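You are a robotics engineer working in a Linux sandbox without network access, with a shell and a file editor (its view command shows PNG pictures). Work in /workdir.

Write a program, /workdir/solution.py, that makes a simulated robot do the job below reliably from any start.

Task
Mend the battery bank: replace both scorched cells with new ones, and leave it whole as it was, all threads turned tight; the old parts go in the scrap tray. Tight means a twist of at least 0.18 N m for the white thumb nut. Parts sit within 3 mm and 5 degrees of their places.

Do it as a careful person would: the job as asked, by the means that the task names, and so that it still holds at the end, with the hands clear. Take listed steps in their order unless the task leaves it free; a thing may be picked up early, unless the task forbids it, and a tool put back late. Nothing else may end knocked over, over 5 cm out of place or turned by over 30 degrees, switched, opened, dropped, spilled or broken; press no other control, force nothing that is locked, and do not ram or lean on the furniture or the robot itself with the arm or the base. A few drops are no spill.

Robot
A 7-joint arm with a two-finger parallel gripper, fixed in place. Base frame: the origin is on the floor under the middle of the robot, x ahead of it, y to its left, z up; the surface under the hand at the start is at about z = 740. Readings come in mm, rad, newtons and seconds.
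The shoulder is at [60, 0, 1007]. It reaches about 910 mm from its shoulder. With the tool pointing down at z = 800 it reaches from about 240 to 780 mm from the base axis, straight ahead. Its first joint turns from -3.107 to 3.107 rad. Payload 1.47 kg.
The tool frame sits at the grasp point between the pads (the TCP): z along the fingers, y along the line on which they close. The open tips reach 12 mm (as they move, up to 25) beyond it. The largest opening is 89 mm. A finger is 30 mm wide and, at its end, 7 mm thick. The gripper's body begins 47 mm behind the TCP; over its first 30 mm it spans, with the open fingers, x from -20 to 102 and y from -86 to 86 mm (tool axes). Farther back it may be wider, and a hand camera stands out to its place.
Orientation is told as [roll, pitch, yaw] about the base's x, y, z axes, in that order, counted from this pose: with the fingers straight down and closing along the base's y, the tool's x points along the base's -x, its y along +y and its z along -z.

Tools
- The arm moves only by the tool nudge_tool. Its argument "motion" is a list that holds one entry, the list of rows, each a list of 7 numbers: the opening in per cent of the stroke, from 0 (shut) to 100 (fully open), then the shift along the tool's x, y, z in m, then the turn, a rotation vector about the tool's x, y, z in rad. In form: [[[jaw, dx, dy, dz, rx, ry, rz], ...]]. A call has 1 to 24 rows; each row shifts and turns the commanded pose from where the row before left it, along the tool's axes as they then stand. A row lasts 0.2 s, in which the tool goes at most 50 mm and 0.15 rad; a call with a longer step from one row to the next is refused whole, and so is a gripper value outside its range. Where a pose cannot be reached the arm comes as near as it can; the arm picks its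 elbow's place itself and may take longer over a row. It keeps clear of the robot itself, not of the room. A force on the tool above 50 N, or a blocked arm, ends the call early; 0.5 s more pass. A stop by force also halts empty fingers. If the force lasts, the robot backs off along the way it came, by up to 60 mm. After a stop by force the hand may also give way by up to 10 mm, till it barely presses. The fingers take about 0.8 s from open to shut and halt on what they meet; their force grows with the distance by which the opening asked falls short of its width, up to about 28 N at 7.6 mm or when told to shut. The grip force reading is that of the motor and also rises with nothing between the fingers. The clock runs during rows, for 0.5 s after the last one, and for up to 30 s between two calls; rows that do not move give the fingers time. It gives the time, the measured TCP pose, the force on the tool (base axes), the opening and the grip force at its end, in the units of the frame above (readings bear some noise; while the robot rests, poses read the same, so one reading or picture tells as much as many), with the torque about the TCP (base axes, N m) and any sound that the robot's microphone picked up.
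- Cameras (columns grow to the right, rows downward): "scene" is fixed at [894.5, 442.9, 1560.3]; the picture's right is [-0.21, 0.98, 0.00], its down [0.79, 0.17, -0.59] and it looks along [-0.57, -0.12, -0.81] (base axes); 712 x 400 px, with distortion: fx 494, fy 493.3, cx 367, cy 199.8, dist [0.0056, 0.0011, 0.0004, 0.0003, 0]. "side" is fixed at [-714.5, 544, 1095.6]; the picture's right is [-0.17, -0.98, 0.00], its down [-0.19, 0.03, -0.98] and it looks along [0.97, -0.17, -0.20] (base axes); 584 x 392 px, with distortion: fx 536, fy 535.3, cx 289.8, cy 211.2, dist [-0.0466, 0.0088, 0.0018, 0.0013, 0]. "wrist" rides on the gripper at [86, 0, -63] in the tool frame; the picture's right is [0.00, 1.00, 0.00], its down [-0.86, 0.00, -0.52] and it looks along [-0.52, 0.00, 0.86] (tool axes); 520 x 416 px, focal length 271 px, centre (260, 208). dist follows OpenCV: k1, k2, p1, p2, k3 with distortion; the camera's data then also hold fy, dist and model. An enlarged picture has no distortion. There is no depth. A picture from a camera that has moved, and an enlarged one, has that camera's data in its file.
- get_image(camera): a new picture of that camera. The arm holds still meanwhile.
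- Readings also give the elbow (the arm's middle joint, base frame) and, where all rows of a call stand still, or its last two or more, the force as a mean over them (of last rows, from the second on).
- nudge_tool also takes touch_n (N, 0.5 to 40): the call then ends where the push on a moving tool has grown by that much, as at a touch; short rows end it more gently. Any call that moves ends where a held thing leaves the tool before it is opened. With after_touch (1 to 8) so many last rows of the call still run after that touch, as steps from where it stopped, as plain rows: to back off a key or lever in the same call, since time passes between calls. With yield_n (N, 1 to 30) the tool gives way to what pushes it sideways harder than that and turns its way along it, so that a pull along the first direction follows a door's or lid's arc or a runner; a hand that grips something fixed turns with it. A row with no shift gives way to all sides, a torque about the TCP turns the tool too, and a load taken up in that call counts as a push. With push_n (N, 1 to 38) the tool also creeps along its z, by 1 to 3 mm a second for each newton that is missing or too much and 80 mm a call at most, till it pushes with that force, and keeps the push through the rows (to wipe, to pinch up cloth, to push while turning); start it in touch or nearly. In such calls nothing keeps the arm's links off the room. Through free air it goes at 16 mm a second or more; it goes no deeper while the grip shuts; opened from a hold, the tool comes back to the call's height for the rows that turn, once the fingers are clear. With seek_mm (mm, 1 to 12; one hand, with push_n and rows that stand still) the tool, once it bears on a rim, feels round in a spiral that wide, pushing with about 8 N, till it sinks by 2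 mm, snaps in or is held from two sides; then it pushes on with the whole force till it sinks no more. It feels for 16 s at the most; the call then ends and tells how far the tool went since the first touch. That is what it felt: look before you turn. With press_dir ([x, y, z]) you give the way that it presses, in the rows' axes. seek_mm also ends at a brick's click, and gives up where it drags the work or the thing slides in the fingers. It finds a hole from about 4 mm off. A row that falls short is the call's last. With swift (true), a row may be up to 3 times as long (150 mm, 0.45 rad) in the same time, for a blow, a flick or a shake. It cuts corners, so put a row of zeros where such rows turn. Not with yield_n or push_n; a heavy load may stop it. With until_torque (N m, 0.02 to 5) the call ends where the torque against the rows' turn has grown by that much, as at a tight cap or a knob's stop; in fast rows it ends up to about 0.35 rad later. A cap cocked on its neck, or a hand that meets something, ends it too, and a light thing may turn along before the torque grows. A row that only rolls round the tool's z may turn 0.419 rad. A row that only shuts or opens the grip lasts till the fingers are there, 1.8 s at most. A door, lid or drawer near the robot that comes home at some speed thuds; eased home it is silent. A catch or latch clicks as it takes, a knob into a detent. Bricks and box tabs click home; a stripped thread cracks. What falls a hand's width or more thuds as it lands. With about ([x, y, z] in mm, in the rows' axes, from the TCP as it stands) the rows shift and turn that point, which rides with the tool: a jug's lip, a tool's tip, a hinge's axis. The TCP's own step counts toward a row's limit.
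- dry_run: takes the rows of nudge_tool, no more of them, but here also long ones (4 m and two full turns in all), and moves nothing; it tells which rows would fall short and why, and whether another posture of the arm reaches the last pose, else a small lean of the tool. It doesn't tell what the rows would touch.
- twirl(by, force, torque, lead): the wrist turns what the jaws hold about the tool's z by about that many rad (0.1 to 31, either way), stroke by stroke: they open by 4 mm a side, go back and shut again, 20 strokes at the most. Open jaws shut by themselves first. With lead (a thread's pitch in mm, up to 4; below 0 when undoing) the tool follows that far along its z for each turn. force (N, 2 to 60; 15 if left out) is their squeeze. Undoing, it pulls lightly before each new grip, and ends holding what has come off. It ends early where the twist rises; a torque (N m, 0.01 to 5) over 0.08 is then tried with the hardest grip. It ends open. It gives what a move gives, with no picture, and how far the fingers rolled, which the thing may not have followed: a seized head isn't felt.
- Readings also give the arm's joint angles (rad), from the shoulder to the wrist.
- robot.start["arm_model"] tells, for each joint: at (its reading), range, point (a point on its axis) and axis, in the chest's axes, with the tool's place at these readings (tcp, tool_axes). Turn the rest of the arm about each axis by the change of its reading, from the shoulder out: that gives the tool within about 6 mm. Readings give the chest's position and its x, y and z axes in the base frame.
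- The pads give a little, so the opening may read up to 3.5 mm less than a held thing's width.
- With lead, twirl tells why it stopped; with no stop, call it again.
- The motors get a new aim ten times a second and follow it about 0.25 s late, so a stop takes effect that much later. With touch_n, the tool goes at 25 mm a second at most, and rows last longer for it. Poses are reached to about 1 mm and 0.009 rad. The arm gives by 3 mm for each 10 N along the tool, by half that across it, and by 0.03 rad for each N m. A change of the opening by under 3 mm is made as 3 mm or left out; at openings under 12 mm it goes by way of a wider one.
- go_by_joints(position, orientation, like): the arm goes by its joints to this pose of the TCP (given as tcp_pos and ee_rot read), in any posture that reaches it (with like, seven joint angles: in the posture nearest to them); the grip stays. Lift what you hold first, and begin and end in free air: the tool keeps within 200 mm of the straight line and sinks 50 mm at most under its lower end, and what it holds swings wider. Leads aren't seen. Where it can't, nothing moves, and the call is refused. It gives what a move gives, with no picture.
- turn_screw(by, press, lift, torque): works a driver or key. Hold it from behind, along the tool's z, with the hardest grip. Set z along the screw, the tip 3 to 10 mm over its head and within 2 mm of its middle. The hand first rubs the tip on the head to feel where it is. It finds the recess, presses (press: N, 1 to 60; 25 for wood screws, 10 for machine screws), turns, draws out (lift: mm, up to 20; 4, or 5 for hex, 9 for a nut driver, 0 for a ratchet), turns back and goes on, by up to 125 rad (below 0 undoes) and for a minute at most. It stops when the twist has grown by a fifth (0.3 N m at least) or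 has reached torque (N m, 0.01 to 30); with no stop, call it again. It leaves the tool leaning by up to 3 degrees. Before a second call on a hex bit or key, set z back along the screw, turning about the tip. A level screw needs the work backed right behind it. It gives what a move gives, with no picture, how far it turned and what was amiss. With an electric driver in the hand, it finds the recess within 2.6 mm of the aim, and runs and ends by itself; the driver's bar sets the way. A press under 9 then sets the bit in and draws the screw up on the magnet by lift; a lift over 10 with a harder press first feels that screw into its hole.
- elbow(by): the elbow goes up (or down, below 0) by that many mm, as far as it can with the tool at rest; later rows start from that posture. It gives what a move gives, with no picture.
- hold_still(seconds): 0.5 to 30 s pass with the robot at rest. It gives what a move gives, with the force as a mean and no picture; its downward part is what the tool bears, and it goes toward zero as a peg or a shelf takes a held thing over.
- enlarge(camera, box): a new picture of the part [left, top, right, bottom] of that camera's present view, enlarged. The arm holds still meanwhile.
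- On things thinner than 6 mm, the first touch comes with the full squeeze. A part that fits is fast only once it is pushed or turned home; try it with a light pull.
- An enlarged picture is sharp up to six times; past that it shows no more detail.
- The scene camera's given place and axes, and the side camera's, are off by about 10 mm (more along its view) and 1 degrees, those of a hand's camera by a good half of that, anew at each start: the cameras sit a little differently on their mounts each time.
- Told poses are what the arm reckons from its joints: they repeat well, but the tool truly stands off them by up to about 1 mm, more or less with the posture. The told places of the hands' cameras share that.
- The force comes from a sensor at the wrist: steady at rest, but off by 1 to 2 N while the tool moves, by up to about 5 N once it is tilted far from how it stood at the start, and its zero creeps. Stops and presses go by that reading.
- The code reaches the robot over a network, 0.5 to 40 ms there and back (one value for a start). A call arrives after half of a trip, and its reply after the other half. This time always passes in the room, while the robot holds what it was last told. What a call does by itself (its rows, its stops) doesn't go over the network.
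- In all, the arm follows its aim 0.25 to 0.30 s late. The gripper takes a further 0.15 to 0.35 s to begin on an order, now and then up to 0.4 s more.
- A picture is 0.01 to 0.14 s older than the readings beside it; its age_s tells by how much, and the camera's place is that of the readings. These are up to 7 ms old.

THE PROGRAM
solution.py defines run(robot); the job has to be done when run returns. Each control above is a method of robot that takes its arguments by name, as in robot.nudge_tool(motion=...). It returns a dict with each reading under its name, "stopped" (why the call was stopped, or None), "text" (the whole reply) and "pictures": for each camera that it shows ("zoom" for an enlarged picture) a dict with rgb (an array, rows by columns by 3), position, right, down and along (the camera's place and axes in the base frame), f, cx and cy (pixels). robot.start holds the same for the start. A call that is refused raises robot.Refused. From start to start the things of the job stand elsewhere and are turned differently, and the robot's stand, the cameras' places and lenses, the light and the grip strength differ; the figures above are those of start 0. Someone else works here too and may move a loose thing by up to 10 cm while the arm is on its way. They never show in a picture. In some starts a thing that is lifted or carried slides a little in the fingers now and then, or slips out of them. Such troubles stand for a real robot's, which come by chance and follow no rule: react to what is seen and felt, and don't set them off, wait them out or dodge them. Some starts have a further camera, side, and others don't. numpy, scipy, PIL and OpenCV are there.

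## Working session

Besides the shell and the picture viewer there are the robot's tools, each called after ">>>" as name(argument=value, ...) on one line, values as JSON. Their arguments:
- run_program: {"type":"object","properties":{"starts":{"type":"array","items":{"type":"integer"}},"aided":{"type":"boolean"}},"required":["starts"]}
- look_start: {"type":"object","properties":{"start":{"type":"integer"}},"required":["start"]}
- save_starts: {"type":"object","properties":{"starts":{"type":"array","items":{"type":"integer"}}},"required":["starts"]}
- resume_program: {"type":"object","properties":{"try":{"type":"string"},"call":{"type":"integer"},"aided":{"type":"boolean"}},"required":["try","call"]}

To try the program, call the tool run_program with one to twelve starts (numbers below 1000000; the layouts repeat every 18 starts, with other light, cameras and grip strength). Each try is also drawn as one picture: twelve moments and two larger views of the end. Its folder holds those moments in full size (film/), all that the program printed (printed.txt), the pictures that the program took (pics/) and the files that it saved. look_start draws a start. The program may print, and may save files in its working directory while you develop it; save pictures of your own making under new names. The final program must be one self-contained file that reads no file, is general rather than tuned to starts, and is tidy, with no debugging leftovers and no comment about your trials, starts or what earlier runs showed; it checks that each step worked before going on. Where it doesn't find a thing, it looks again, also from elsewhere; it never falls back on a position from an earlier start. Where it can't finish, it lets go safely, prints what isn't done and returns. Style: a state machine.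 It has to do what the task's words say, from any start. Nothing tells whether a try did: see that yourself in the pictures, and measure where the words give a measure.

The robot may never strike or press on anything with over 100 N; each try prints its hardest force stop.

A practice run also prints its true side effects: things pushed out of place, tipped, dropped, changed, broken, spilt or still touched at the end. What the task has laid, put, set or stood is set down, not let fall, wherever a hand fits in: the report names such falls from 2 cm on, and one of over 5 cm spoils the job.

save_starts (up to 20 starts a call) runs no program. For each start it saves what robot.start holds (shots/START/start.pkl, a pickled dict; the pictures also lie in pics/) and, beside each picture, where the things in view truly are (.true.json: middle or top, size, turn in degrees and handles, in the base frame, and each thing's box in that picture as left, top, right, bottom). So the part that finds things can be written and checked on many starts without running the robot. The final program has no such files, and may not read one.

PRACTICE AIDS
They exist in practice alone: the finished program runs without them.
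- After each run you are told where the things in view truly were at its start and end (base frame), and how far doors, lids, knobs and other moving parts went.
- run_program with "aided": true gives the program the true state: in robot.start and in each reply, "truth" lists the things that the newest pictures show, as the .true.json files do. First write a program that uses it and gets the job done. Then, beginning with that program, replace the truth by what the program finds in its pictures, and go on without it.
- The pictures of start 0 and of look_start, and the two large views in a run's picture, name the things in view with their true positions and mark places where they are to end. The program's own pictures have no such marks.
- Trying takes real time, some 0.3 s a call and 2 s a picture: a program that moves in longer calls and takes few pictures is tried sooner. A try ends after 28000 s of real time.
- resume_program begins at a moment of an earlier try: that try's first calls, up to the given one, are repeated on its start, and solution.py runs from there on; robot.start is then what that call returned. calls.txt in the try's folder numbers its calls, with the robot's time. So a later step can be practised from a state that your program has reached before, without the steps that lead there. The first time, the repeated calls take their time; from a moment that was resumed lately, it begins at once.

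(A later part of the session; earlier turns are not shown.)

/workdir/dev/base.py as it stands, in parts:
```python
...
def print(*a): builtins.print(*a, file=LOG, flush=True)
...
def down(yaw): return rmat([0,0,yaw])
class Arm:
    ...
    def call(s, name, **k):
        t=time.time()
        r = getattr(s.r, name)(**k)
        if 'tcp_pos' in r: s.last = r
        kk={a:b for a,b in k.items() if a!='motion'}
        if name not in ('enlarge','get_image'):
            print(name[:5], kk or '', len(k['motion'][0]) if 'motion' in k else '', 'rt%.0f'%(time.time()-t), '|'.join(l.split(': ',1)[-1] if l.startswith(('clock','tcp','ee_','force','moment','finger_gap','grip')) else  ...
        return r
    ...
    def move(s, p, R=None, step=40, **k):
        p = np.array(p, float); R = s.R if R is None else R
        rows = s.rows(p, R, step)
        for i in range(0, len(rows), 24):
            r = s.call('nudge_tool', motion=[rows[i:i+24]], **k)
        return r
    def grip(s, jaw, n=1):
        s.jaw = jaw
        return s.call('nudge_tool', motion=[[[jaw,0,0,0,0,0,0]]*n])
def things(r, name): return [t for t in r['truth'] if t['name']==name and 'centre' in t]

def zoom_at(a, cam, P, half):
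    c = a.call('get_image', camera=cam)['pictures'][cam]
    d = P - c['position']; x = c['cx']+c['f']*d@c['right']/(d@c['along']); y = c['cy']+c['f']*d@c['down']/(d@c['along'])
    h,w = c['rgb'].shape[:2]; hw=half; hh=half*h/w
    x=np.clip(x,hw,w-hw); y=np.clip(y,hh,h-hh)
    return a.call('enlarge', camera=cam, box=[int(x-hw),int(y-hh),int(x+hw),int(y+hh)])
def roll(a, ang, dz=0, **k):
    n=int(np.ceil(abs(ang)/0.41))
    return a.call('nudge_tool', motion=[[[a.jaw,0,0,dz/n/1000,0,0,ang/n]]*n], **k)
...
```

```bash
cd /workdir; cat dev/base.py - > solution.py <<'EOF'
def run(robot):
    a = Arm(robot); out=[]
    P=np.array([0,430,930.])
    for yaw,jaw in ((-9,100),(-9,42),(-99,42)):
        a.move(P+Z*80,down(np.radians(yaw))); a.move(P); a.grip(jaw); a.grip(jaw)
        r=zoom_at(a,'side',P+Z*120,200); out.append((a.p,a.R,r['pictures']['zoom']))
    pickle.dump(out,open('hand.pkl','wb'))
    c = np.array([423.6,423.6,0.]); u=np.array([-1,1,0])/2**.5; v=np.array([1,1,0])/2**.5
    out=[]
    a.move(P+Z*80); a.grip(100)
    for yaw,du,dv,h in ((-45,0,0,990),(-45,60,0,900),(-45,-120,0,900),(-135,98,0,900),(-135,0,-40,960),(-225,0,0,990),(-225,-60,0,900),(-225,120,0,900),(-135,-98,0,900)):
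        a.move(c+u*du+v*dv+Z*h,down(np.radians(yaw))); a.grip(100)
        w=a.call('get_image',camera='wrist')['pictures']['wrist']; zs=[]
        for s in (-98,98):
            d=c+u*s+Z*854-w['position']; x=260+271*d@w['right']/(d@w['along']); y=208+271*d@w['down']/(d@w['along'])
            if 30<x<490 and 25<y<390:
                x=int(np.clip(x,60,460)); y=int(np.clip(y,48,368))
                zs.append((s,robot.enlarge(camera='wrist',box=[x-60,y-48,x+60,y+48])['pictures']['zoom']))
        out.append((a.p,a.R,w,zs))
    pickle.dump(out,open('cal.pkl','wb'))
EOF
```

```text
(no output)
```

>>> run_program(starts=[0])

```text
start 0: the program ran to its end; ended at 44 s after 57 calls; force stops 0; side effects: none; picture: runs/011_start0/film.png
truly, at the start (base frame, mm): blue cell middle [378.0, 470.0, 798.0], turned -45.0 degrees; blue cell middle [566.0, 353.0, 772.0], turned 104.0 degrees; blue cell middle [414.0, 433.0, 798.0], turned -45.0 degrees; blue cell middle [433.0, 414.0, 798.0], turned -45.0 degrees; blue cell middle [622.0, 177.0, 772.0], turned 6.0 degrees; blue cell middle [470.0, 378.0, 798.0], turned -45.0 degrees; orange contact lid middle [424.0, 424.0, 844.0], turned -45.0 degrees; white thumb nut middle [354.0, 493.0, 846.0], turned -45.0 degrees; white thumb nut middle [493.0, 354.0, 846.0], turned -45.0 degrees; scorched cell middle [396.0, 451.0, 798.0], turned -45.0 degrees; scorched cell middle [451.0, 396.0, 798.0], turned -45.0 degrees; scrap tray top [268.0, 579.0, 744.0], turned -45.0 degrees; scrap tray middle [268.0, 579.0, 755.0], turned -45.0 degrees; white patch lead middle [47.0, 631.0, 742.0]; battery bank case middle [424.0, 424.0, 795.0], turned -45.0 degrees; yellow patch lead middle [125.0, 709.0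, 742.0]
truly, at the end (base frame, mm): blue cell middle [378.0, 470.0, 798.0], turned -45.0 degrees; blue cell middle [566.0, 353.0, 772.0], turned 104.0 degrees; blue cell middle [414.0, 433.0, 798.0], turned -45.0 degrees; blue cell middle [433.0, 414.0, 798.0], turned -45.0 degrees; blue cell middle [622.0, 177.0, 772.0], turned 6.0 degrees; blue cell middle [470.0, 378.0, 798.0], turned -45.0 degrees; orange contact lid middle [424.0, 424.0, 844.0], turned -45.0 degrees; white thumb nut middle [354.0, 493.0, 846.0], turned -45.0 degrees; white thumb nut middle [493.0, 354.0, 846.0], turned -45.0 degrees; scorched cell middle [396.0, 451.0, 798.0], turned -45.0 degrees; scorched cell middle [451.0, 396.0, 798.0], turned -45.0 degrees; scrap tray top [268.0, 579.0, 744.0], turned -45.0 degrees; battery bank case middle [424.0, 424.0, 795.0], turned -45.0 degrees; cell holder middle [579.0, 268.0, 750.0], turned -45.0 degrees; leaflet middle [645.0, 570.0, 873.0], turned -55.0 degrees; scrap tray middle [268.0, 579.0, 755.0], turned -45.0 degrees
```

```bash
cd /workdir; d=$(ls -d runs/* | tail -1); cat > /tmp/h.py <<EOF
import pickle,numpy as np,cv2
o=pickle.load(open('$d/hand.pkl','rb')); ims=[]
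for k,(p,R,c) in enumerate(o):
    ax=R[:,1] if k<2 else R[:,0]
    s=2.0; A,B=np.meshgrid(np.arange(-140,140,1/s),np.arange(-330,40,1/s))
    P=p+A[...,None]*ax+B[...,None]*R[:,2]; d=P-c['position']; w=d@c['along']
    im=cv2.remap(c['rgb'],(c['cx']+c['f']*(d@c['right'])/w).astype('f4'),(c['cy']+c['f']*(d@c['down'])/w).astype('f4'),1)
    im=np.clip(im*1.8,0,255).astype('u1')
    for a in range(-140,140,20):
        x=int((a+140)*s); im[::3,x]=(0,255,0); cv2.putText(im,str(a),(x-8,im.shape[0]-4),0,0.35,(255,255,0))
    for b in range(-320,40,20):
        y=int((b+330)*s); im[y,::3]=(0,255,0); cv2.putText(im,str(b),(0,y),0,0.35,(255,255,0))
    ims.append(im)
cv2.imwrite('/tmp/m.png',np.hstack(ims)[...,::-1])
EOF
python3 /tmp/h.py
```

```text
(no output)
```

View /tmp/m.png

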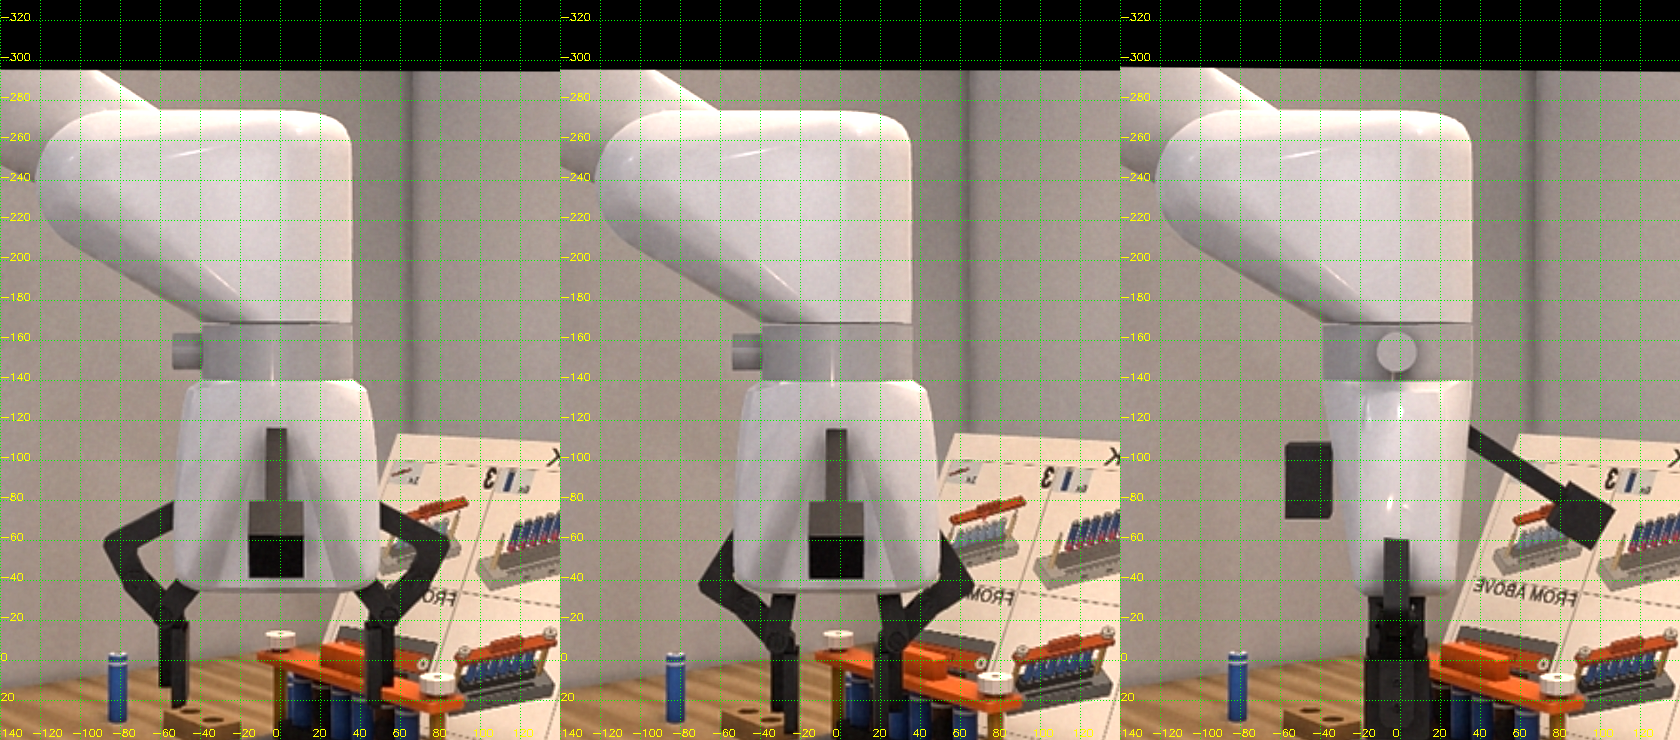

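```bash
cd /workdir; cat > /tmp/c.py <<'EOF'
import pickle,numpy as np,cv2
from scipy.spatial.transform import Rotation as Rot
from scipy.optimize import least_squares
o=pickle.load(open('runs/011_start0/cal.pkl','rb'))
def cam(c,m):
    R=np.column_stack([c['right'],c['down'],c['along']]); U,_,V=np.linalg.svd(R); R=U@V
    return c['position']+R@m[:3], R@Rot.from_rotvec(m[3:]).as_matrix()
def proj(c,m,P):
    p,R=cam(c,m); d=(P-p)@R
    return np.stack([c['cx']+c['f']*d[...,0]/d[...,2]-.5,c['cy']+c['f']*d[...,1]/d[...,2]-.5],-1)
def back(c,m,uv,z):
    p,R=cam(c,m); d=R@np.array([(uv[0]+.5-c['cx'])/c['f'],(uv[1]+.5-c['cy'])/c['f'],1]); return p+d*(z-p[2])/d[2]
def rect(c,m,P,half,s,ax=np.array([1,0,0.]),ay=np.array([0,-1,0.]),hy=None):
    hy=hy or half
    A,B=np.meshgrid(np.arange(-half,half+1e-6,1/s),np.arange(-hy,hy+1e-6,1/s))
    uv=proj(c,m,P+A[...,None]*ax+B[...,None]*ay).astype('f4')
    return cv2.remap(c['rgb'],uv[...,0],uv[...,1],1)
u=np.array([-1,1,0])/2**.5; v=np.array([1,1,0])/2**.5; c0=np.array([423.6,423.6,854])
m=np.zeros(6)
for it in range(3):
  obs=[]
  for k,(p,R,w,zs) in enumerate(o):
    for s,z in zs:
        P=c0+u*s; S=8
        im=cv2.GaussianBlur(rect(z,m,P,26,S)[...,2].astype('f4'),(0,0),1)
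        Y,X=np.mgrid[-14*S:14*S+1,-14*S:14*S+1]/S; r=np.hypot(X,Y)
        T=(1.*((r>3.2)&(r<4.0))/((r>3.2)&(r<4.0)).sum()-1.*((r>2.3)&(r<3.1))/((r>2.3)&(r<3.1)).sum()).astype('f4')
        sc=cv2.matchTemplate(im,T,cv2.TM_CCORR); j,i=np.unravel_index(sc.argmax(),sc.shape)
        Q=P+np.array([i/S-12,-(j/S-12),0]); obs.append((z,s,proj(z,m,Q),k))
  def res(x):
    N={-98:np.r_[x[6:8],854],98:np.r_[x[8:10],854]}
    return np.concatenate([(back(z,x[:6],uv,854)-N[s])[:2] for z,s,uv,k in obs]+[x[:3]/20,x[3:6]/0.04])
  r=least_squares(res,np.r_[m,(c0-98*u)[:2],(c0+98*u)[:2]],loss='soft_l1',f_scale=0.5); m=r.x[:6]
print(r.x.round(3), np.linalg.norm(r.x[6:8]-r.x[8:10]))
for (z,s,uv,k),e in zip(obs,r.fun[:-6].reshape(-1,2)): print(k,s,e.round(2))
pickle.dump(m,open('/tmp/m0.pkl','wb'))
c=np.r_[(r.x[6:8]+r.x[8:10])/2,0]
p,R,w,zs=o[3]; z=zs[-1][1]
a=rect(z,m,np.r_[r.x[8:10],854],16,16,u,v)
for t in range(-16,17,2): a[256+0,int(256+t*16)-1:int(256+t*16)+1]=(0,255,0); a[int(256+t*16)-1:int(256+t*16)+1,256]=(0,255,0)
ims=[]
for zz in (766,839,857):
    b=rect(o[4][2],m,c+[0,0,zz],128,4,u,v,50)
    for t in range(-120,121,10): b[::6,int(512+t*4)]=(0,255,0)
    for t in range(-50,51,10): b[int(200+t*4),::6]=(0,255,0)
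    ims.append(b)
b=np.vstack(ims); A=np.zeros((b.shape[0],513,3),'u1'); A[:513]=a
cv2.imwrite('/tmp/m.png',np.hstack([A,b])[...,::-1])
EOF
python3 /tmp/c.py
```

```text
[ 4.40900e+00  2.20000e-02  7.57800e+00  0.00000e+00 -7.00000e-03
  6.00000e-03  4.93579e+02  3.53717e+02  3.55082e+02  4.92338e+02] 195.95267316677644
0 -98 [ 0.11 -0.05]
1 98 [0.07 0.1 ]
2 -98 [-0.08 -0.13]
3 98 [-0.02 -0.06]
4 -98 [0.03 0.18]
4 98 [ 0.13 -0.01]
5 98 [ 0.05 -0.05]
6 -98 [ 0.1  -0.08]
7 98 [-0.26  0.03]
8 -98 [-0.17  0.09]
```

View /tmp/m.png

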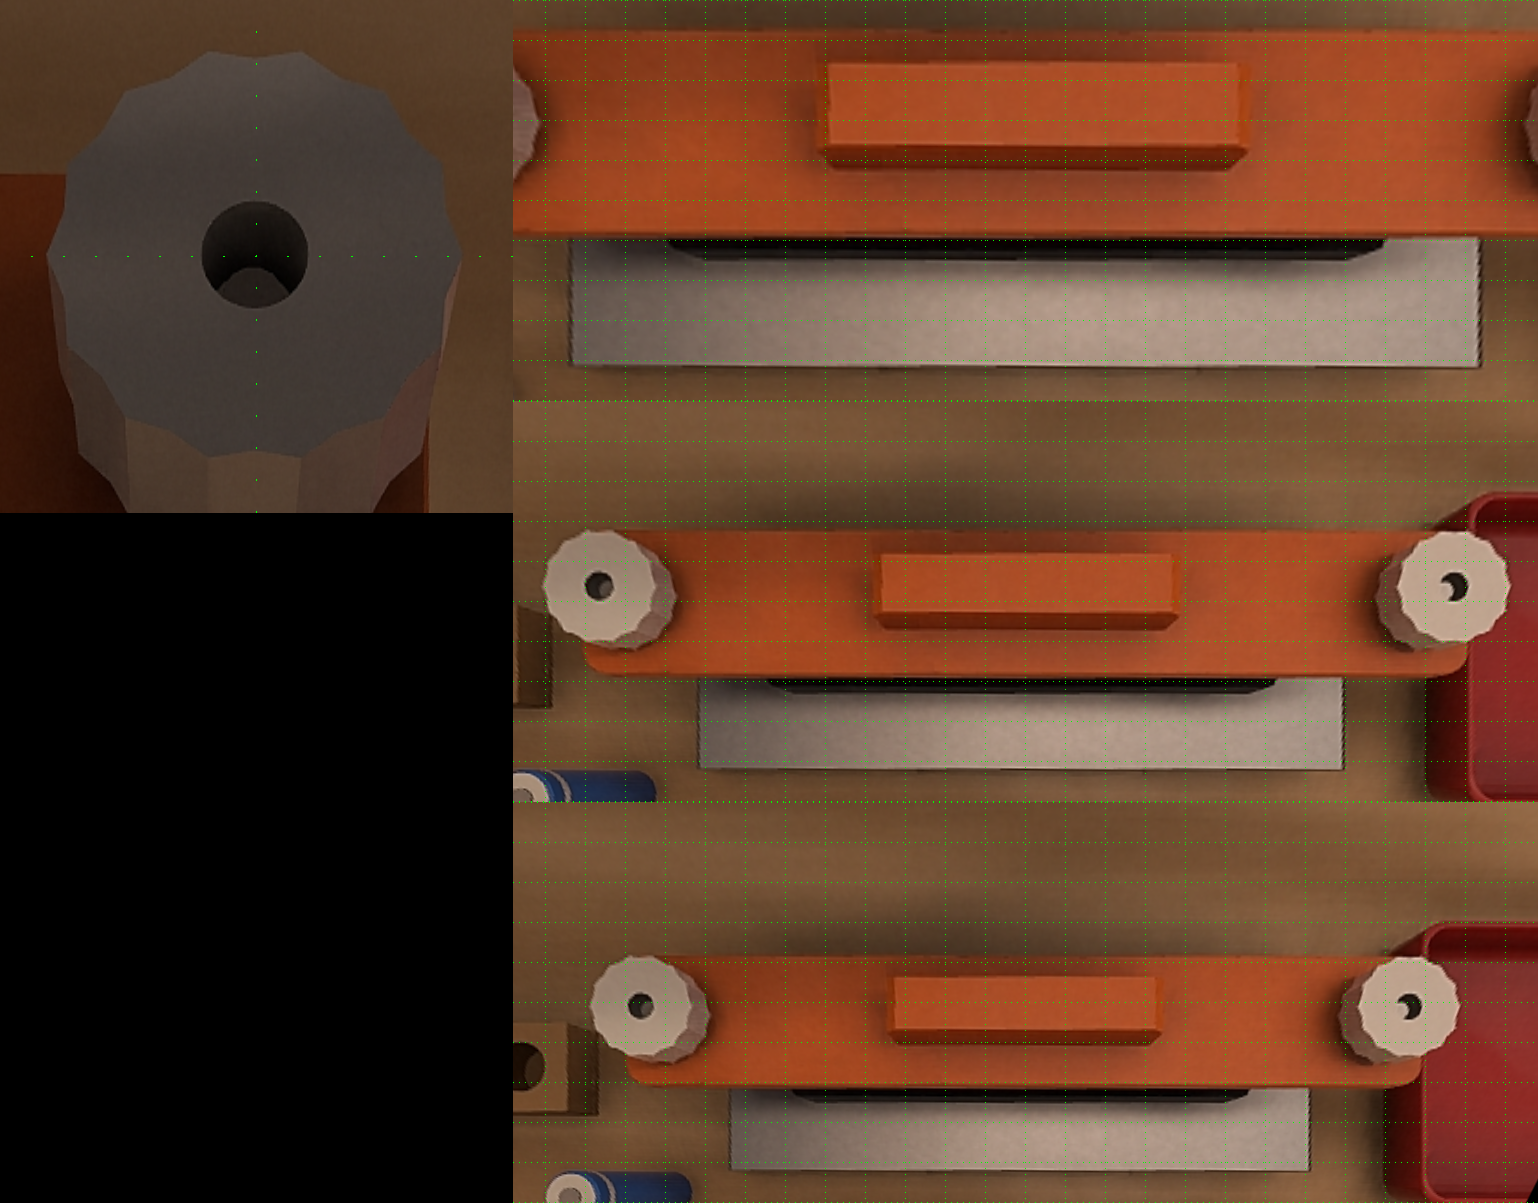

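```bash
cd /workdir; cat dev/base.py - > solution.py <<'EOF'
def run(robot):
    a = Arm(robot); r=robot.start
    lid=things(r,'orange contact lid')[0]; c=np.array(lid['centre'])*[1,1,0]; yw=np.radians(lid['yaw'])
    u=-np.array([np.cos(yw),np.sin(yw),0]); v=np.array([u[1],-u[0],0]); R=down(yw)
    def cells(): return [t for t in things(a.last,'blue cell') if abs(t['centre'][2]-798)>1 or abs((np.array(t['centre'])-c)@v)>5]
    def st(tag):
        t=min(cells(),key=lambda t:np.linalg.norm(t['centre']-a.p),default=None)
        if t: print('ST',tag,((t['centre']-a.p)@a.R).round(1),t['centre'],t['tilt'],a.last['finger_gap'],a.last['stopped'])
    print('ST start',[t['centre'] for t in cells()])
    S=np.array(min(cells(),key=lambda t:np.linalg.norm(np.array(t['centre'][:2])-[60,0]))['centre'])*[1,1,0]
    if np.linalg.norm(S[:2]-[60,0])>700: S=None
    if a.last['joint angles'][6]>0: roll(a,-3)
    if S is None: return
    a.move(S+Z*1000,R); a.grip(45); a.call('get_image',camera='wrist'); a.call('get_image',camera='scene'); st('above')
    for k in range(4):
        t=min(cells(),key=lambda t:np.linalg.norm(t['centre'][:2]-S[:2])); S=np.array(t['centre'])*[1,1,0]
        if t['tilt']>5: break
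        a.move(S+Z*860,R); st('hover'); a.move(S+Z*803,R); st('down'); a.grip(0); st('grip')
        for P in (S+Z*850,S+Z*940,c+Z*940):
            a.move(P,R); st('carry')
            if a.last['finger_gap']<10: break
        if a.last['finger_gap']<10:
            a.call('hold_still',seconds=2); a.call('get_image',camera='scene'); st('LOST'); break
        S=c-v*110+u*(120+30*(k%2))
        a.move(S+Z*940,R); st('carry'); a.move(S+Z*820,R); st('lower'); a.move(S+Z*790,R,step=2,touch_n=2); a.grip(45); a.move(S+Z*900,R); st('left')
EOF
```

```text
(no output)
```

>>> run_program(starts=[1,2,3,4,6,7,9,10,11,12], aided=true)

```text
start 1: the program ran to its end; ended at 65 s after 48 calls; force stops 0; side effects: none; picture: runs/012_start1/film.png
truly, at the start (base frame, mm): blue cell middle [448.0, 399.0, 798.0], turned -45.0 degrees; blue cell middle [619.0, 270.0, 772.0], turned 28.0 degrees; blue cell middle [485.0, 362.0, 798.0], turned -45.0 degrees; blue cell middle [503.0, 344.0, 798.0], turned -45.0 degrees; blue cell middle [524.0, 443.0, 772.0], turned -27.0 degrees; blue cell middle [540.0, 307.0, 798.0], turned -45.0 degrees; orange contact lid middle [494.0, 353.0, 844.0], turned -45.0 degrees; white thumb nut middle [425.0, 422.0, 846.0], turned -45.0 degrees; white thumb nut middle [564.0, 284.0, 846.0], turned -45.0 degrees; scorched cell middle [467.0, 380.0, 798.0], turned -45.0 degrees; scorched cell middle [522.0, 325.0, 798.0], turned -45.0 degrees; scrap tray top [339.0, 508.0, 744.0], turned -45.0 degrees; battery bank case middle [494.0, 353.0, 795.0], turned -45.0 degrees; scrap tray middle [339.0, 508.0, 755.0], turned -45.0 degrees; white patch lead middle [118.0, 560.0, 742.0]; yellow patch lead middle [195.0, 638.0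, 742.0]
truly, at the end (base frame, mm): blue cell middle [448.0, 399.0, 798.0], turned -45.0 degrees; blue cell middle [311.0, 381.0, 772.0], turned 28.0 degrees; blue cell middle [485.0, 362.0, 798.0], turned -45.0 degrees; blue cell middle [503.0, 344.0, 798.0], turned -45.0 degrees; blue cell middle [524.0, 443.0, 772.0], turned -27.0 degrees; blue cell middle [540.0, 307.0, 798.0], turned -45.0 degrees; orange contact lid middle [494.0, 353.0, 844.0], turned -45.0 degrees; white thumb nut middle [425.0, 422.0, 846.0], turned -45.0 degrees; white thumb nut middle [564.0, 284.0, 846.0], turned -45.0 degrees; scorched cell middle [467.0, 380.0, 798.0], turned -45.0 degrees; scorched cell middle [522.0, 325.0, 798.0], turned -45.0 degrees; scrap tray top [339.0, 508.0, 744.0], turned -45.0 degrees; scrap tray middle [339.0, 508.0, 755.0], turned -45.0 degrees; battery bank case middle [494.0, 353.0, 795.0], turned -45.0 degrees; white patch lead middle [118.0, 560.0, 742.0]; yellow patch lead middle [195.0, 638.0, 742.0]

start 2: the program ran to its end; ended at 65 s after 48 calls; force stops 0; side effects: none; picture: runs/012_start2/film.png
truly, at the start (base frame, mm): blue cell middle [307.0, 470.0, 798.0], turned -45.0 degrees; blue cell middle [441.0, 460.0, 772.0], turned -27.0 degrees; blue cell middle [344.0, 433.0, 798.0], turned -45.0 degrees; blue cell middle [362.0, 414.0, 798.0], turned -45.0 degrees; blue cell middle [614.0, 330.0, 772.0], turned 178.0 degrees; blue cell middle [399.0, 378.0, 798.0], turned -45.0 degrees; orange contact lid middle [353.0, 424.0, 844.0], turned -45.0 degrees; white thumb nut middle [284.0, 493.0, 846.0], turned -45.0 degrees; white thumb nut middle [422.0, 354.0, 846.0], turned -45.0 degrees; scorched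 cell middle [325.0, 451.0, 798.0], turned -45.0 degrees; scorched cell middle [380.0, 396.0, 798.0], turned -45.0 degrees; scrap tray top [197.0, 579.0, 744.0], turned -45.0 degrees; battery bank case middle [353.0, 424.0, 795.0], turned -45.0 degrees; cell holder middle [508.0, 268.0, 750.0], turned -45.0 degrees; leaflet middle [491.0, 622.0, 873.0], turned -50.0 degrees; scrap tray middle [197.0, 579.0, 755.0], turned -45.0 degrees
truly, at the end (base frame, mm): blue cell middle [307.0, 470.0, 798.0], turned -45.0 degrees; blue cell middle [169.0, 452.0, 772.0], turned -27.0 degrees; blue cell middle [344.0, 433.0, 798.0], turned -45.0 degrees; blue cell middle [362.0, 414.0, 798.0], turned -45.0 degrees; blue cell middle [614.0, 330.0, 772.0], turned 178.0 degrees; blue cell middle [399.0, 378.0, 798.0], turned -45.0 degrees; orange contact lid middle [353.0, 424.0, 844.0], turned -45.0 degrees; white thumb nut middle [284.0, 493.0, 846.0], turned -45.0 degrees; white thumb nut middle [422.0, 354.0, 846.0], turned -45.0 degrees; scorched cell middle [325.0, 451.0, 798.0], turned -45.0 degrees; scorched cell middle [380.0, 396.0, 798.0], turned -45.0 degrees; scrap tray top [197.0, 579.0, 744.0], turned -45.0 degrees; scrap tray middle [197.0, 579.0, 755.0], turned -45.0 degrees; battery bank case middle [353.0, 424.0, 795.0], turned -45.0 degrees; white patch lead middle [-24.0, 631.0, 742.0]; yellow patch lead middle [54.0, 709.0, 742.0]

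start 3: the program ran to its end; ended at 72 s after 48 calls; force stops 0; side effects: none; picture: runs/012_start3/film.png
truly, at the start (base frame, mm): blue cell middle [749.0, 65.0, 798.0], turned -90.0 degrees; blue cell middle [647.0, -62.0, 772.0], turned 144.0 degrees; blue cell middle [749.0, 13.0, 798.0], turned -90.0 degrees; blue cell middle [749.0, -13.0, 798.0], turned -90.0 degrees; blue cell middle [873.0, -162.0, 772.0], turned 130.0 degrees; blue cell middle [749.0, -65.0, 798.0], turned -90.0 degrees; orange contact lid middle [749.0, 0.0, 844.0], turned -90.0 degrees; white thumb nut middle [749.0, 98.0, 846.0], turned -90.0 degrees; white thumb nut middle [749.0, -98.0, 846.0], turned -90.0 degrees; scorched cell middle [749.0, 39.0, 798.0], turned -90.0 degrees; scorched cell middle [749.0, -39.0, 798.0], turned -90.0 degrees; scrap tray top [749.0, 220.0, 744.0], turned -90.0 degrees; scrap tray middle [749.0, 220.0, 755.0], turned -90.0 degrees; battery bank case middle [749.0, 0.0, 795.0], turned -90.0 degrees; white patch lead middle [629.0, 413.0, 742.0]
truly, at the end (base frame, mm): blue cell middle [749.0, 65.0, 798.0], turned -90.0 degrees; blue cell middle [639.0, 149.0, 772.0], turned 144.0 degrees; blue cell middle [749.0, 13.0, 798.0], turned -90.0 degrees; blue cell middle [749.0, -13.0, 798.0], turned -90.0 degrees; blue cell middle [873.0, -162.0, 772.0], turned 130.0 degrees; blue cell middle [749.0, -65.0, 798.0], turned -90.0 degrees; orange contact lid middle [749.0, 0.0, 844.0], turned -90.0 degrees; white thumb nut middle [749.0, 98.0, 846.0], turned -90.0 degrees; white thumb nut middle [749.0, -98.0, 846.0], turned -90.0 degrees; scorched cell middle [749.0, 39.0, 798.0], turned -90.0 degrees; scorched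 cell middle [749.0, -39.0, 798.0], turned -90.0 degrees; scrap tray top [749.0, 220.0, 744.0], turned -90.0 degrees; scrap tray middle [749.0, 220.0, 755.0], turned -90.0 degrees; battery bank case middle [749.0, 0.0, 795.0], turned -90.0 degrees; white patch lead middle [629.0, 413.0, 742.0]; yellow patch lead middle [739.0, 413.0, 742.0]

start 4: the program ran to its end; ended at 66 s after 48 calls; force stops 0; side effects: none; picture: runs/012_start4/film.png
truly, at the start (base frame, mm): blue cell middle [342.0, 505.0, 798.0], turned -45.0 degrees; blue cell middle [588.0, 178.0, 772.0], turned 42.0 degrees; blue cell middle [379.0, 468.0, 798.0], turned -45.0 degrees; blue cell middle [397.0, 450.0, 798.0], turned -45.0 degrees; blue cell middle [634.0, 266.0, 772.0], turned -26.0 degrees; blue cell middle [434.0, 413.0, 798.0], turned -45.0 degrees; orange contact lid middle [388.0, 459.0, 844.0], turned -45.0 degrees; white thumb nut middle [319.0, 528.0, 846.0], turned -45.0 degrees; white thumb nut middle [458.0, 390.0, 846.0], turned -45.0 degrees; scorched cell middle [361.0, 486.0, 798.0], turned -45.0 degrees; scorched cell middle [416.0, 431.0, 798.0], turned -45.0 degrees; scrap tray top [278.0, 619.0, 744.0], turned -137.0 degrees; cell holder middle [544.0, 303.0, 750.0], turned -45.0 degrees
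truly, at the end (base frame, mm): blue cell middle [342.0, 505.0, 798.0], turned -45.0 degrees; blue cell middle [205.0, 487.0, 772.0], turned 38.0 degrees; blue cell middle [379.0, 468.0, 798.0], turned -45.0 degrees; blue cell middle [397.0, 450.0, 798.0], turned -45.0 degrees; blue cell middle [634.0, 266.0, 772.0], turned -26.0 degrees; blue cell middle [434.0, 413.0, 798.0], turned -45.0 degrees; orange contact lid middle [388.0, 459.0, 844.0], turned -45.0 degrees; white thumb nut middle [319.0, 528.0, 846.0], turned -45.0 degrees; white thumb nut middle [458.0, 390.0, 846.0], turned -45.0 degrees; scorched cell middle [361.0, 486.0, 798.0], turned -45.0 degrees; scorched cell middle [416.0, 431.0, 798.0], turned -45.0 degrees; scrap tray top [278.0, 619.0, 744.0], turned -137.0 degrees; scrap tray middle [278.0, 619.0, 755.0], turned -137.0 degrees; battery bank case middle [388.0, 459.0, 795.0], turned -45.0 degrees; white patch lead middle [12.0, 666.0, 742.0]; yellow patch lead middle [89.0, 744.0, 742.0]

start 6: the program ran to its end; ended at 62 s after 48 calls; force stops 0; side effects: none; picture: runs/012_start6/film.png
truly, at the start (base frame, mm): blue cell middle [378.0, 470.0, 798.0], turned -45.0 degrees; blue cell middle [674.0, 218.0, 772.0], turned 38.0 degrees; blue cell middle [414.0, 433.0, 798.0], turned -45.0 degrees; blue cell middle [433.0, 414.0, 798.0], turned -45.0 degrees; blue cell middle [551.0, 231.0, 772.0], turned -40.0 degrees; blue cell middle [470.0, 378.0, 798.0], turned -45.0 degrees; orange contact lid middle [424.0, 424.0, 844.0], turned -45.0 degrees; white thumb nut middle [354.0, 493.0, 846.0], turned -45.0 degrees; white thumb nut middle [493.0, 354.0, 846.0], turned -45.0 degrees; scorched cell middle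 [396.0, 451.0, 798.0], turned -45.0 degrees; scorched cell middle [451.0, 396.0, 798.0], turned -45.0 degrees; scrap tray top [268.0, 579.0, 744.0], turned -45.0 degrees; scrap tray middle [268.0, 579.0, 755.0], turned -45.0 degrees; white patch lead middle [47.0, 631.0, 742.0]; battery bank case middle [424.0, 424.0, 795.0], turned -45.0 degrees
truly, at the end (base frame, mm): blue cell middle [378.0, 470.0, 798.0], turned -45.0 degrees; blue cell middle [674.0, 218.0, 772.0], turned 38.0 degrees; blue cell middle [414.0, 433.0, 798.0], turned -45.0 degrees; blue cell middle [433.0, 414.0, 798.0], turned -45.0 degrees; blue cell middle [240.0, 452.0, 772.0], turned -34.0 degrees; blue cell middle [470.0, 378.0, 798.0], turned -45.0 degrees; orange contact lid middle [424.0, 424.0, 844.0], turned -45.0 degrees; white thumb nut middle [354.0, 493.0, 846.0], turned -45.0 degrees; white thumb nut middle [493.0, 354.0, 846.0], turned -45.0 degrees; scorched cell middle [396.0, 451.0, 798.0], turned -45.0 degrees; scorched cell middle [451.0, 396.0, 798.0], turned -45.0 degrees; scrap tray top [268.0, 579.0, 744.0], turned -45.0 degrees; scrap tray middle [268.0, 579.0, 755.0], turned -45.0 degrees; battery bank case middle [424.0, 424.0, 795.0], turned -45.0 degrees; white patch lead middle [47.0, 631.0, 742.0]; yellow patch lead middle [125.0, 709.0, 742.0]

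start 7: the program ran to its end; ended at 65 s after 48 calls; force stops 0; side effects: none; picture: runs/012_start7/film.png
truly, at the start (base frame, mm): blue cell middle [342.0, 434.0, 798.0], turned -45.0 degrees; blue cell middle [321.0, 233.0, 772.0], turned 170.0 degrees; blue cell middle [379.0, 397.0, 798.0], turned -45.0 degrees; blue cell middle [397.0, 379.0, 798.0], turned -45.0 degrees; blue cell middle [487.0, 143.0, 772.0], turned -118.0 degrees; blue cell middle [434.0, 342.0, 798.0], turned -45.0 degrees; orange contact lid middle [388.0, 388.0, 844.0], turned -45.0 degrees; white thumb nut middle [319.0, 457.0, 846.0], turned -45.0 degrees; white thumb nut middle [458.0, 319.0, 846.0], turned -45.0 degrees; scorched cell middle [361.0, 416.0, 798.0], turned -45.0 degrees; scorched cell middle [416.0, 361.0, 798.0], turned -45.0 degrees; scrap tray top [233.0, 544.0, 744.0], turned -45.0 degrees; white patch lead middle [12.0, 596.0, 742.0]; scrap tray middle [233.0, 544.0, 755.0], turned -45.0 degrees; white plug middle [-76.0, 653.0, 746.0], turned -135.0 degrees; white plug middle [-46.0, 682.0, 746.0], turned 45.0 degrees
truly, at the end (base frame, mm): blue cell middle [342.0, 434.0, 798.0], turned -45.0 degrees; blue cell middle [204.0, 416.0, 772.0], turned 170.0 degrees; blue cell middle [379.0, 397.0, 798.0], turned -45.0 degrees; blue cell middle [397.0, 379.0, 798.0], turned -45.0 degrees; blue cell middle [487.0, 143.0, 772.0], turned -118.0 degrees; blue cell middle [434.0, 342.0, 798.0], turned -45.0 degrees; orange contact lid middle [388.0, 388.0, 844.0], turned -45.0 degrees; white thumb nut middle [319.0, 457.0, 846.0], turned -45.0 degrees; white thumb nut middle [458.0, 319.0, 846.0], turned -45.0 degrees; scorched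 cell middle [361.0, 416.0, 798.0], turned -45.0 degrees; scorched cell middle [416.0, 361.0, 798.0], turned -45.0 degrees; scrap tray top [233.0, 544.0, 744.0], turned -45.0 degrees; scrap tray middle [233.0, 544.0, 755.0], turned -45.0 degrees; battery bank case middle [388.0, 388.0, 795.0], turned -45.0 degrees; white patch lead middle [12.0, 596.0, 742.0]; yellow patch lead middle [89.0, 673.0, 742.0]

start 9: the program ran to its end; ended at 69 s after 48 calls; force stops 0; side effects: none; picture: runs/012_start9/film.png
truly, at the start (base frame, mm): blue cell middle [549.0, 165.0, 798.0], turned -90.0 degrees; blue cell middle [410.0, -137.0, 772.0], turned 62.0 degrees; blue cell middle [549.0, 113.0, 798.0], turned -90.0 degrees; blue cell middle [549.0, 87.0, 798.0], turned -90.0 degrees; blue cell middle [667.0, -134.0, 772.0], turned -162.0 degrees; blue cell middle [549.0, 35.0, 798.0], turned -90.0 degrees; orange contact lid middle [549.0, 100.0, 844.0], turned -90.0 degrees; white thumb nut middle [549.0, 198.0, 846.0], turned -90.0 degrees; white thumb nut middle [549.0, 2.0, 846.0], turned -90.0 degrees; scorched cell middle [549.0, 139.0, 798.0], turned -90.0 degrees; scorched cell middle [549.0, 61.0, 798.0], turned -90.0 degrees; scrap tray top [549.0, 320.0, 744.0], turned -90.0 degrees; white patch lead middle [429.0, 513.0, 742.0]; scrap tray middle [549.0, 320.0, 755.0], turned -90.0 degrees; yellow patch lead middle [539.0, 513.0, 742.0]; white plug middle [408.0, 615.0, 746.0], turned -180.0 degrees
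truly, at the end (base frame, mm): blue cell middle [549.0, 165.0, 798.0], turned -90.0 degrees; blue cell middle [439.0, 250.0, 772.0], turned 63.0 degrees; blue cell middle [549.0, 113.0, 798.0], turned -90.0 degrees; blue cell middle [549.0, 87.0, 798.0], turned -90.0 degrees; blue cell middle [667.0, -134.0, 772.0], turned -162.0 degrees; blue cell middle [549.0, 35.0, 798.0], turned -90.0 degrees; orange contact lid middle [549.0, 100.0, 844.0], turned -90.0 degrees; white thumb nut middle [549.0, 198.0, 846.0], turned -90.0 degrees; white thumb nut middle [549.0, 2.0, 846.0], turned -90.0 degrees; scorched cell middle [549.0, 139.0, 798.0], turned -90.0 degrees; scorched cell middle [549.0, 61.0, 798.0], turned -90.0 degrees; scrap tray top [549.0, 320.0, 744.0], turned -90.0 degrees; scrap tray middle [549.0, 320.0, 755.0], turned -90.0 degrees; battery bank case middle [549.0, 100.0, 795.0], turned -90.0 degrees; white patch lead middle [429.0, 513.0, 742.0]; yellow patch lead middle [539.0, 513.0, 742.0]

start 10: the program ran to its end; ended at 41 s after 28 calls; force stops 0; side effects: none; picture: runs/012_start10/film.png
truly, at the start (base frame, mm): blue cell middle [342.0, 505.0, 798.0], turned -45.0 degrees; blue cell middle [550.0, 448.0, 772.0], turned -78.0 degrees; blue cell middle [379.0, 468.0, 798.0], turned -45.0 degrees; blue cell middle [397.0, 450.0, 798.0], turned -45.0 degrees; blue cell middle [460.0, 297.0, 772.0], turned -63.0 degrees; blue cell middle [434.0, 413.0, 798.0], turned -45.0 degrees; orange contact lid middle [388.0, 459.0, 844.0], turned -45.0 degrees; white thumb nut middle [319.0, 528.0, 846.0], turned -45.0 degrees; white thumb nut middle [458.0, 390.0, 846.0], turned -45.0 degrees; scorched cell middle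 [361.0, 486.0, 798.0], turned -45.0 degrees; scorched cell middle [416.0, 431.0, 798.0], turned -45.0 degrees; scrap tray top [233.0, 614.0, 744.0], turned -45.0 degrees; cell holder middle [544.0, 303.0, 750.0], turned -45.0 degrees
truly, at the end (base frame, mm): blue cell middle [342.0, 505.0, 798.0], turned -45.0 degrees; blue cell middle [550.0, 448.0, 772.0], turned -78.0 degrees; blue cell middle [379.0, 468.0, 798.0], turned -45.0 degrees; blue cell middle [397.0, 450.0, 798.0], turned -45.0 degrees; blue cell middle [186.0, 467.0, 749.0], turned -46.0 degrees; blue cell middle [434.0, 413.0, 798.0], turned -45.0 degrees; orange contact lid middle [388.0, 459.0, 844.0], turned -45.0 degrees; white thumb nut middle [319.0, 528.0, 846.0], turned -45.0 degrees; white thumb nut middle [458.0, 390.0, 846.0], turned -45.0 degrees; scorched cell middle [361.0, 486.0, 798.0], turned -45.0 degrees; scorched cell middle [416.0, 431.0, 798.0], turned -45.0 degrees; scrap tray top [233.0, 614.0, 744.0], turned -45.0 degrees; scrap tray middle [233.0, 614.0, 755.0], turned -45.0 degrees; battery bank case middle [388.0, 459.0, 795.0], turned -45.0 degrees; white patch lead middle [12.0, 666.0, 742.0]; yellow patch lead middle [89.0, 744.0, 742.0]

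start 11: the program ran to its end; ended at 65 s after 48 calls; force stops 0; side effects: none; picture: runs/012_start11/film.png
truly, at the start (base frame, mm): blue cell middle [448.0, 399.0, 798.0], turned -45.0 degrees; blue cell middle [513.0, 94.0, 772.0], turned 117.0 degrees; blue cell middle [485.0, 362.0, 798.0], turned -45.0 degrees; blue cell middle [503.0, 344.0, 798.0], turned -45.0 degrees; blue cell middle [660.0, 299.0, 772.0], turned -59.0 degrees; blue cell middle [540.0, 307.0, 798.0], turned -45.0 degrees; orange contact lid middle [494.0, 353.0, 844.0], turned -45.0 degrees; white thumb nut middle [425.0, 422.0, 846.0], turned -45.0 degrees; white thumb nut middle [564.0, 284.0, 846.0], turned -45.0 degrees; scorched cell middle [467.0, 380.0, 798.0], turned -45.0 degrees; scorched cell middle [522.0, 325.0, 798.0], turned -45.0 degrees; scrap tray top [339.0, 508.0, 744.0], turned -45.0 degrees; battery bank case middle [494.0, 353.0, 795.0], turned -45.0 degrees; cell holder middle [650.0, 197.0, 750.0], turned -45.0 degrees
truly, at the end (base frame, mm): blue cell middle [448.0, 399.0, 798.0], turned -45.0 degrees; blue cell middle [311.0, 382.0, 772.0], turned 117.0 degrees; blue cell middle [485.0, 362.0, 798.0], turned -45.0 degrees; blue cell middle [503.0, 344.0, 798.0], turned -45.0 degrees; blue cell middle [660.0, 299.0, 772.0], turned -59.0 degrees; blue cell middle [540.0, 307.0, 798.0], turned -45.0 degrees; orange contact lid middle [494.0, 353.0, 844.0], turned -45.0 degrees; white thumb nut middle [425.0, 422.0, 846.0], turned -45.0 degrees; white thumb nut middle [564.0, 284.0, 846.0], turned -45.0 degrees; scorched cell middle [467.0, 380.0, 798.0], turned -45.0 degrees; scorched cell middle [522.0, 325.0, 798.0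], turned -45.0 degrees; scrap tray top [339.0, 508.0, 744.0], turned -45.0 degrees; scrap tray middle [339.0, 508.0, 755.0], turned -45.0 degrees; battery bank case middle [494.0, 353.0, 795.0], turned -45.0 degrees; white patch lead middle [118.0, 560.0, 742.0]; yellow patch lead middle [195.0, 638.0, 742.0]

start 12: the program ran to its end; ended at 62 s after 48 calls; force stops 0; side effects: none; picture: runs/012_start12/film.png
truly, at the start (base frame, mm): blue cell middle [413.0, 434.0, 798.0], turned -45.0 degrees; blue cell middle [416.0, 205.0, 772.0], turned 98.0 degrees; blue cell middle [450.0, 397.0, 798.0], turned -45.0 degrees; blue cell middle [468.0, 379.0, 798.0], turned -45.0 degrees; blue cell middle [506.0, 448.0, 772.0], turned 142.0 degrees; blue cell middle [505.0, 342.0, 798.0], turned -45.0 degrees; orange contact lid middle [459.0, 388.0, 844.0], turned -45.0 degrees; white thumb nut middle [390.0, 457.0, 846.0], turned -45.0 degrees; white thumb nut middle [528.0, 319.0, 846.0], turned -45.0 degrees; scorched cell middle [431.0, 416.0, 798.0], turned -45.0 degrees; scorched cell middle [486.0, 361.0, 798.0], turned -45.0 degrees; scrap tray top [303.0, 544.0, 744.0], turned -45.0 degrees; battery bank case middle [459.0, 388.0, 795.0], turned -45.0 degrees; cell holder middle [614.0, 233.0, 750.0], turned -45.0 degrees
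truly, at the end (base frame, mm): blue cell middle [413.0, 434.0, 798.0], turned -45.0 degrees; blue cell middle [276.0, 415.0, 772.0], turned 101.0 degrees; blue cell middle [450.0, 397.0, 798.0], turned -45.0 degrees; blue cell middle [468.0, 379.0, 798.0], turned -45.0 degrees; blue cell middle [506.0, 448.0, 772.0], turned 142.0 degrees; blue cell middle [505.0, 342.0, 798.0], turned -45.0 degrees; orange contact lid middle [459.0, 388.0, 844.0], turned -45.0 degrees; white thumb nut middle [390.0, 457.0, 846.0], turned -45.0 degrees; white thumb nut middle [528.0, 319.0, 846.0], turned -45.0 degrees; scorched cell middle [431.0, 416.0, 798.0], turned -45.0 degrees; scorched cell middle [486.0, 361.0, 798.0], turned -45.0 degrees; scrap tray top [303.0, 544.0, 744.0], turned -45.0 degrees; scrap tray middle [303.0, 544.0, 755.0], turned -45.0 degrees; battery bank case middle [459.0, 388.0, 795.0], turned -45.0 degrees; white patch lead middle [82.0, 596.0, 742.0]; yellow patch lead middle [160.0, 673.0, 742.0]
```

```bash
cd /workdir; python3 - <<'EOF'
import glob,re,numpy as np
for d in sorted(glob.glob('runs/*'))[-10:]:
    print(d); prev=None
    for l in open(d+'/log.txt'):
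        if not l.startswith('ST'): continue
        tag=l.split()[1]
        if tag in('start','above','LOST'): print('  ',l.strip()[:150]); continue
        x=np.array(re.findall(r'\[([^\]]*)\]',l)[0].split(),float); tilt=int(l.split(']')[2].split()[0])
        if tag in('carry','lower') and (np.abs(x-prev).max()>1.8 or tilt>1): print('  ',prev,'->',l.strip()[:220])
        if tag in('hover','down') and np.abs(x[:2]).max()>3: print('  ',l.strip()[:200])
        prev=x
EOF
```

```text
runs/012_start1
   ST start [[619.0, 270.0, 772.0], [524.0, 443.0, 772.0]]
   ST above [ -0.3  -0.3 227.2] [619.0, 270.0, 772.0] 0 40.3 None
runs/012_start10
   ST start [[550.0, 448.0, 772.0], [460.0, 297.0, 772.0]]
   ST above [-4.00e-01 -2.00e-01  2.28e+02] [460.0, 297.0, 772.0] 0 39.6 None
   [-1.   0.  29.2] -> ST carry [-0.1  0.4 36.8] [205.0, 486.0, 904.0] 0 17.9 None
   [-0.1  0.4 36.8] -> ST lower [ -3.3   0.6 130.6] [206.0, 485.0, 776.0] 2 0.0 stopped in row 2: the held thing left the tool; the commanded pose is now the measured one
runs/012_start11
   ST start [[513.0, 94.0, 772.0], [660.0, 299.0, 772.0]]
   ST above [-2.000e-01  1.200e+00  2.285e+02] [513.0, 94.0, 772.0] 0 39.6 None
runs/012_start12
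   ST start [[416.0, 205.0, 772.0], [506.0, 448.0, 772.0]]
   ST above [7.000e-01 2.000e-01 2.284e+02] [416.0, 205.0, 772.0] 0 40.1 None
   [-0.6 -0.7 29.8] -> ST carry [-0.4 -0.1 45.7] [416.0, 204.0, 805.0] 1 18.4 None
   [-0.7 -0.2 46. ] -> ST carry [-0.3 -0.1 48.4] [459.0, 388.0, 891.0] 1 18.1 None
runs/012_start2
   ST start [[441.0, 460.0, 772.0], [614.0, 330.0, 772.0]]
   ST above [-2.000e-01  2.000e-01  2.281e+02] [441.0, 460.0, 772.0] 0 40.3 None
runs/012_start3
   ST start [[647.0, -62.0, 772.0], [873.0, -162.0, 772.0]]
   ST above [-4.000e-01 -2.000e-01  2.286e+02] [647.0, -62.0, 772.0] 0 40.0 None
runs/012_start4
   ST start [[588.0, 178.0, 772.0], [634.0, 266.0, 772.0]]
   ST above [  0.3   0.3 228.2] [588.0, 178.0, 772.0] 0 40.1 None
runs/012_start6
   ST start [[674.0, 218.0, 772.0], [551.0, 231.0, 772.0]]
   ST above [ 5.000e-01 -1.000e-01  2.272e+02] [551.0, 231.0, 772.0] 0 39.5 None
   [-1.5  0.3 29.2] -> ST carry [-1.5  0.6 40.5] [552.0, 230.0, 810.0] 1 17.9 None
runs/012_start7
   ST start [[321.0, 233.0, 772.0], [487.0, 143.0, 772.0]]
   ST above [ -0.7  -0.8 227.8] [321.0, 233.0, 772.0] 0 40.5 None
runs/012_start9
   ST start [[410.0, -137.0, 772.0], [667.0, -134.0, 772.0]]
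   ST above [0.000e+00 2.000e-01 2.273e+02] [410.0, -137.0, 772.0] 0 40.1 None
```

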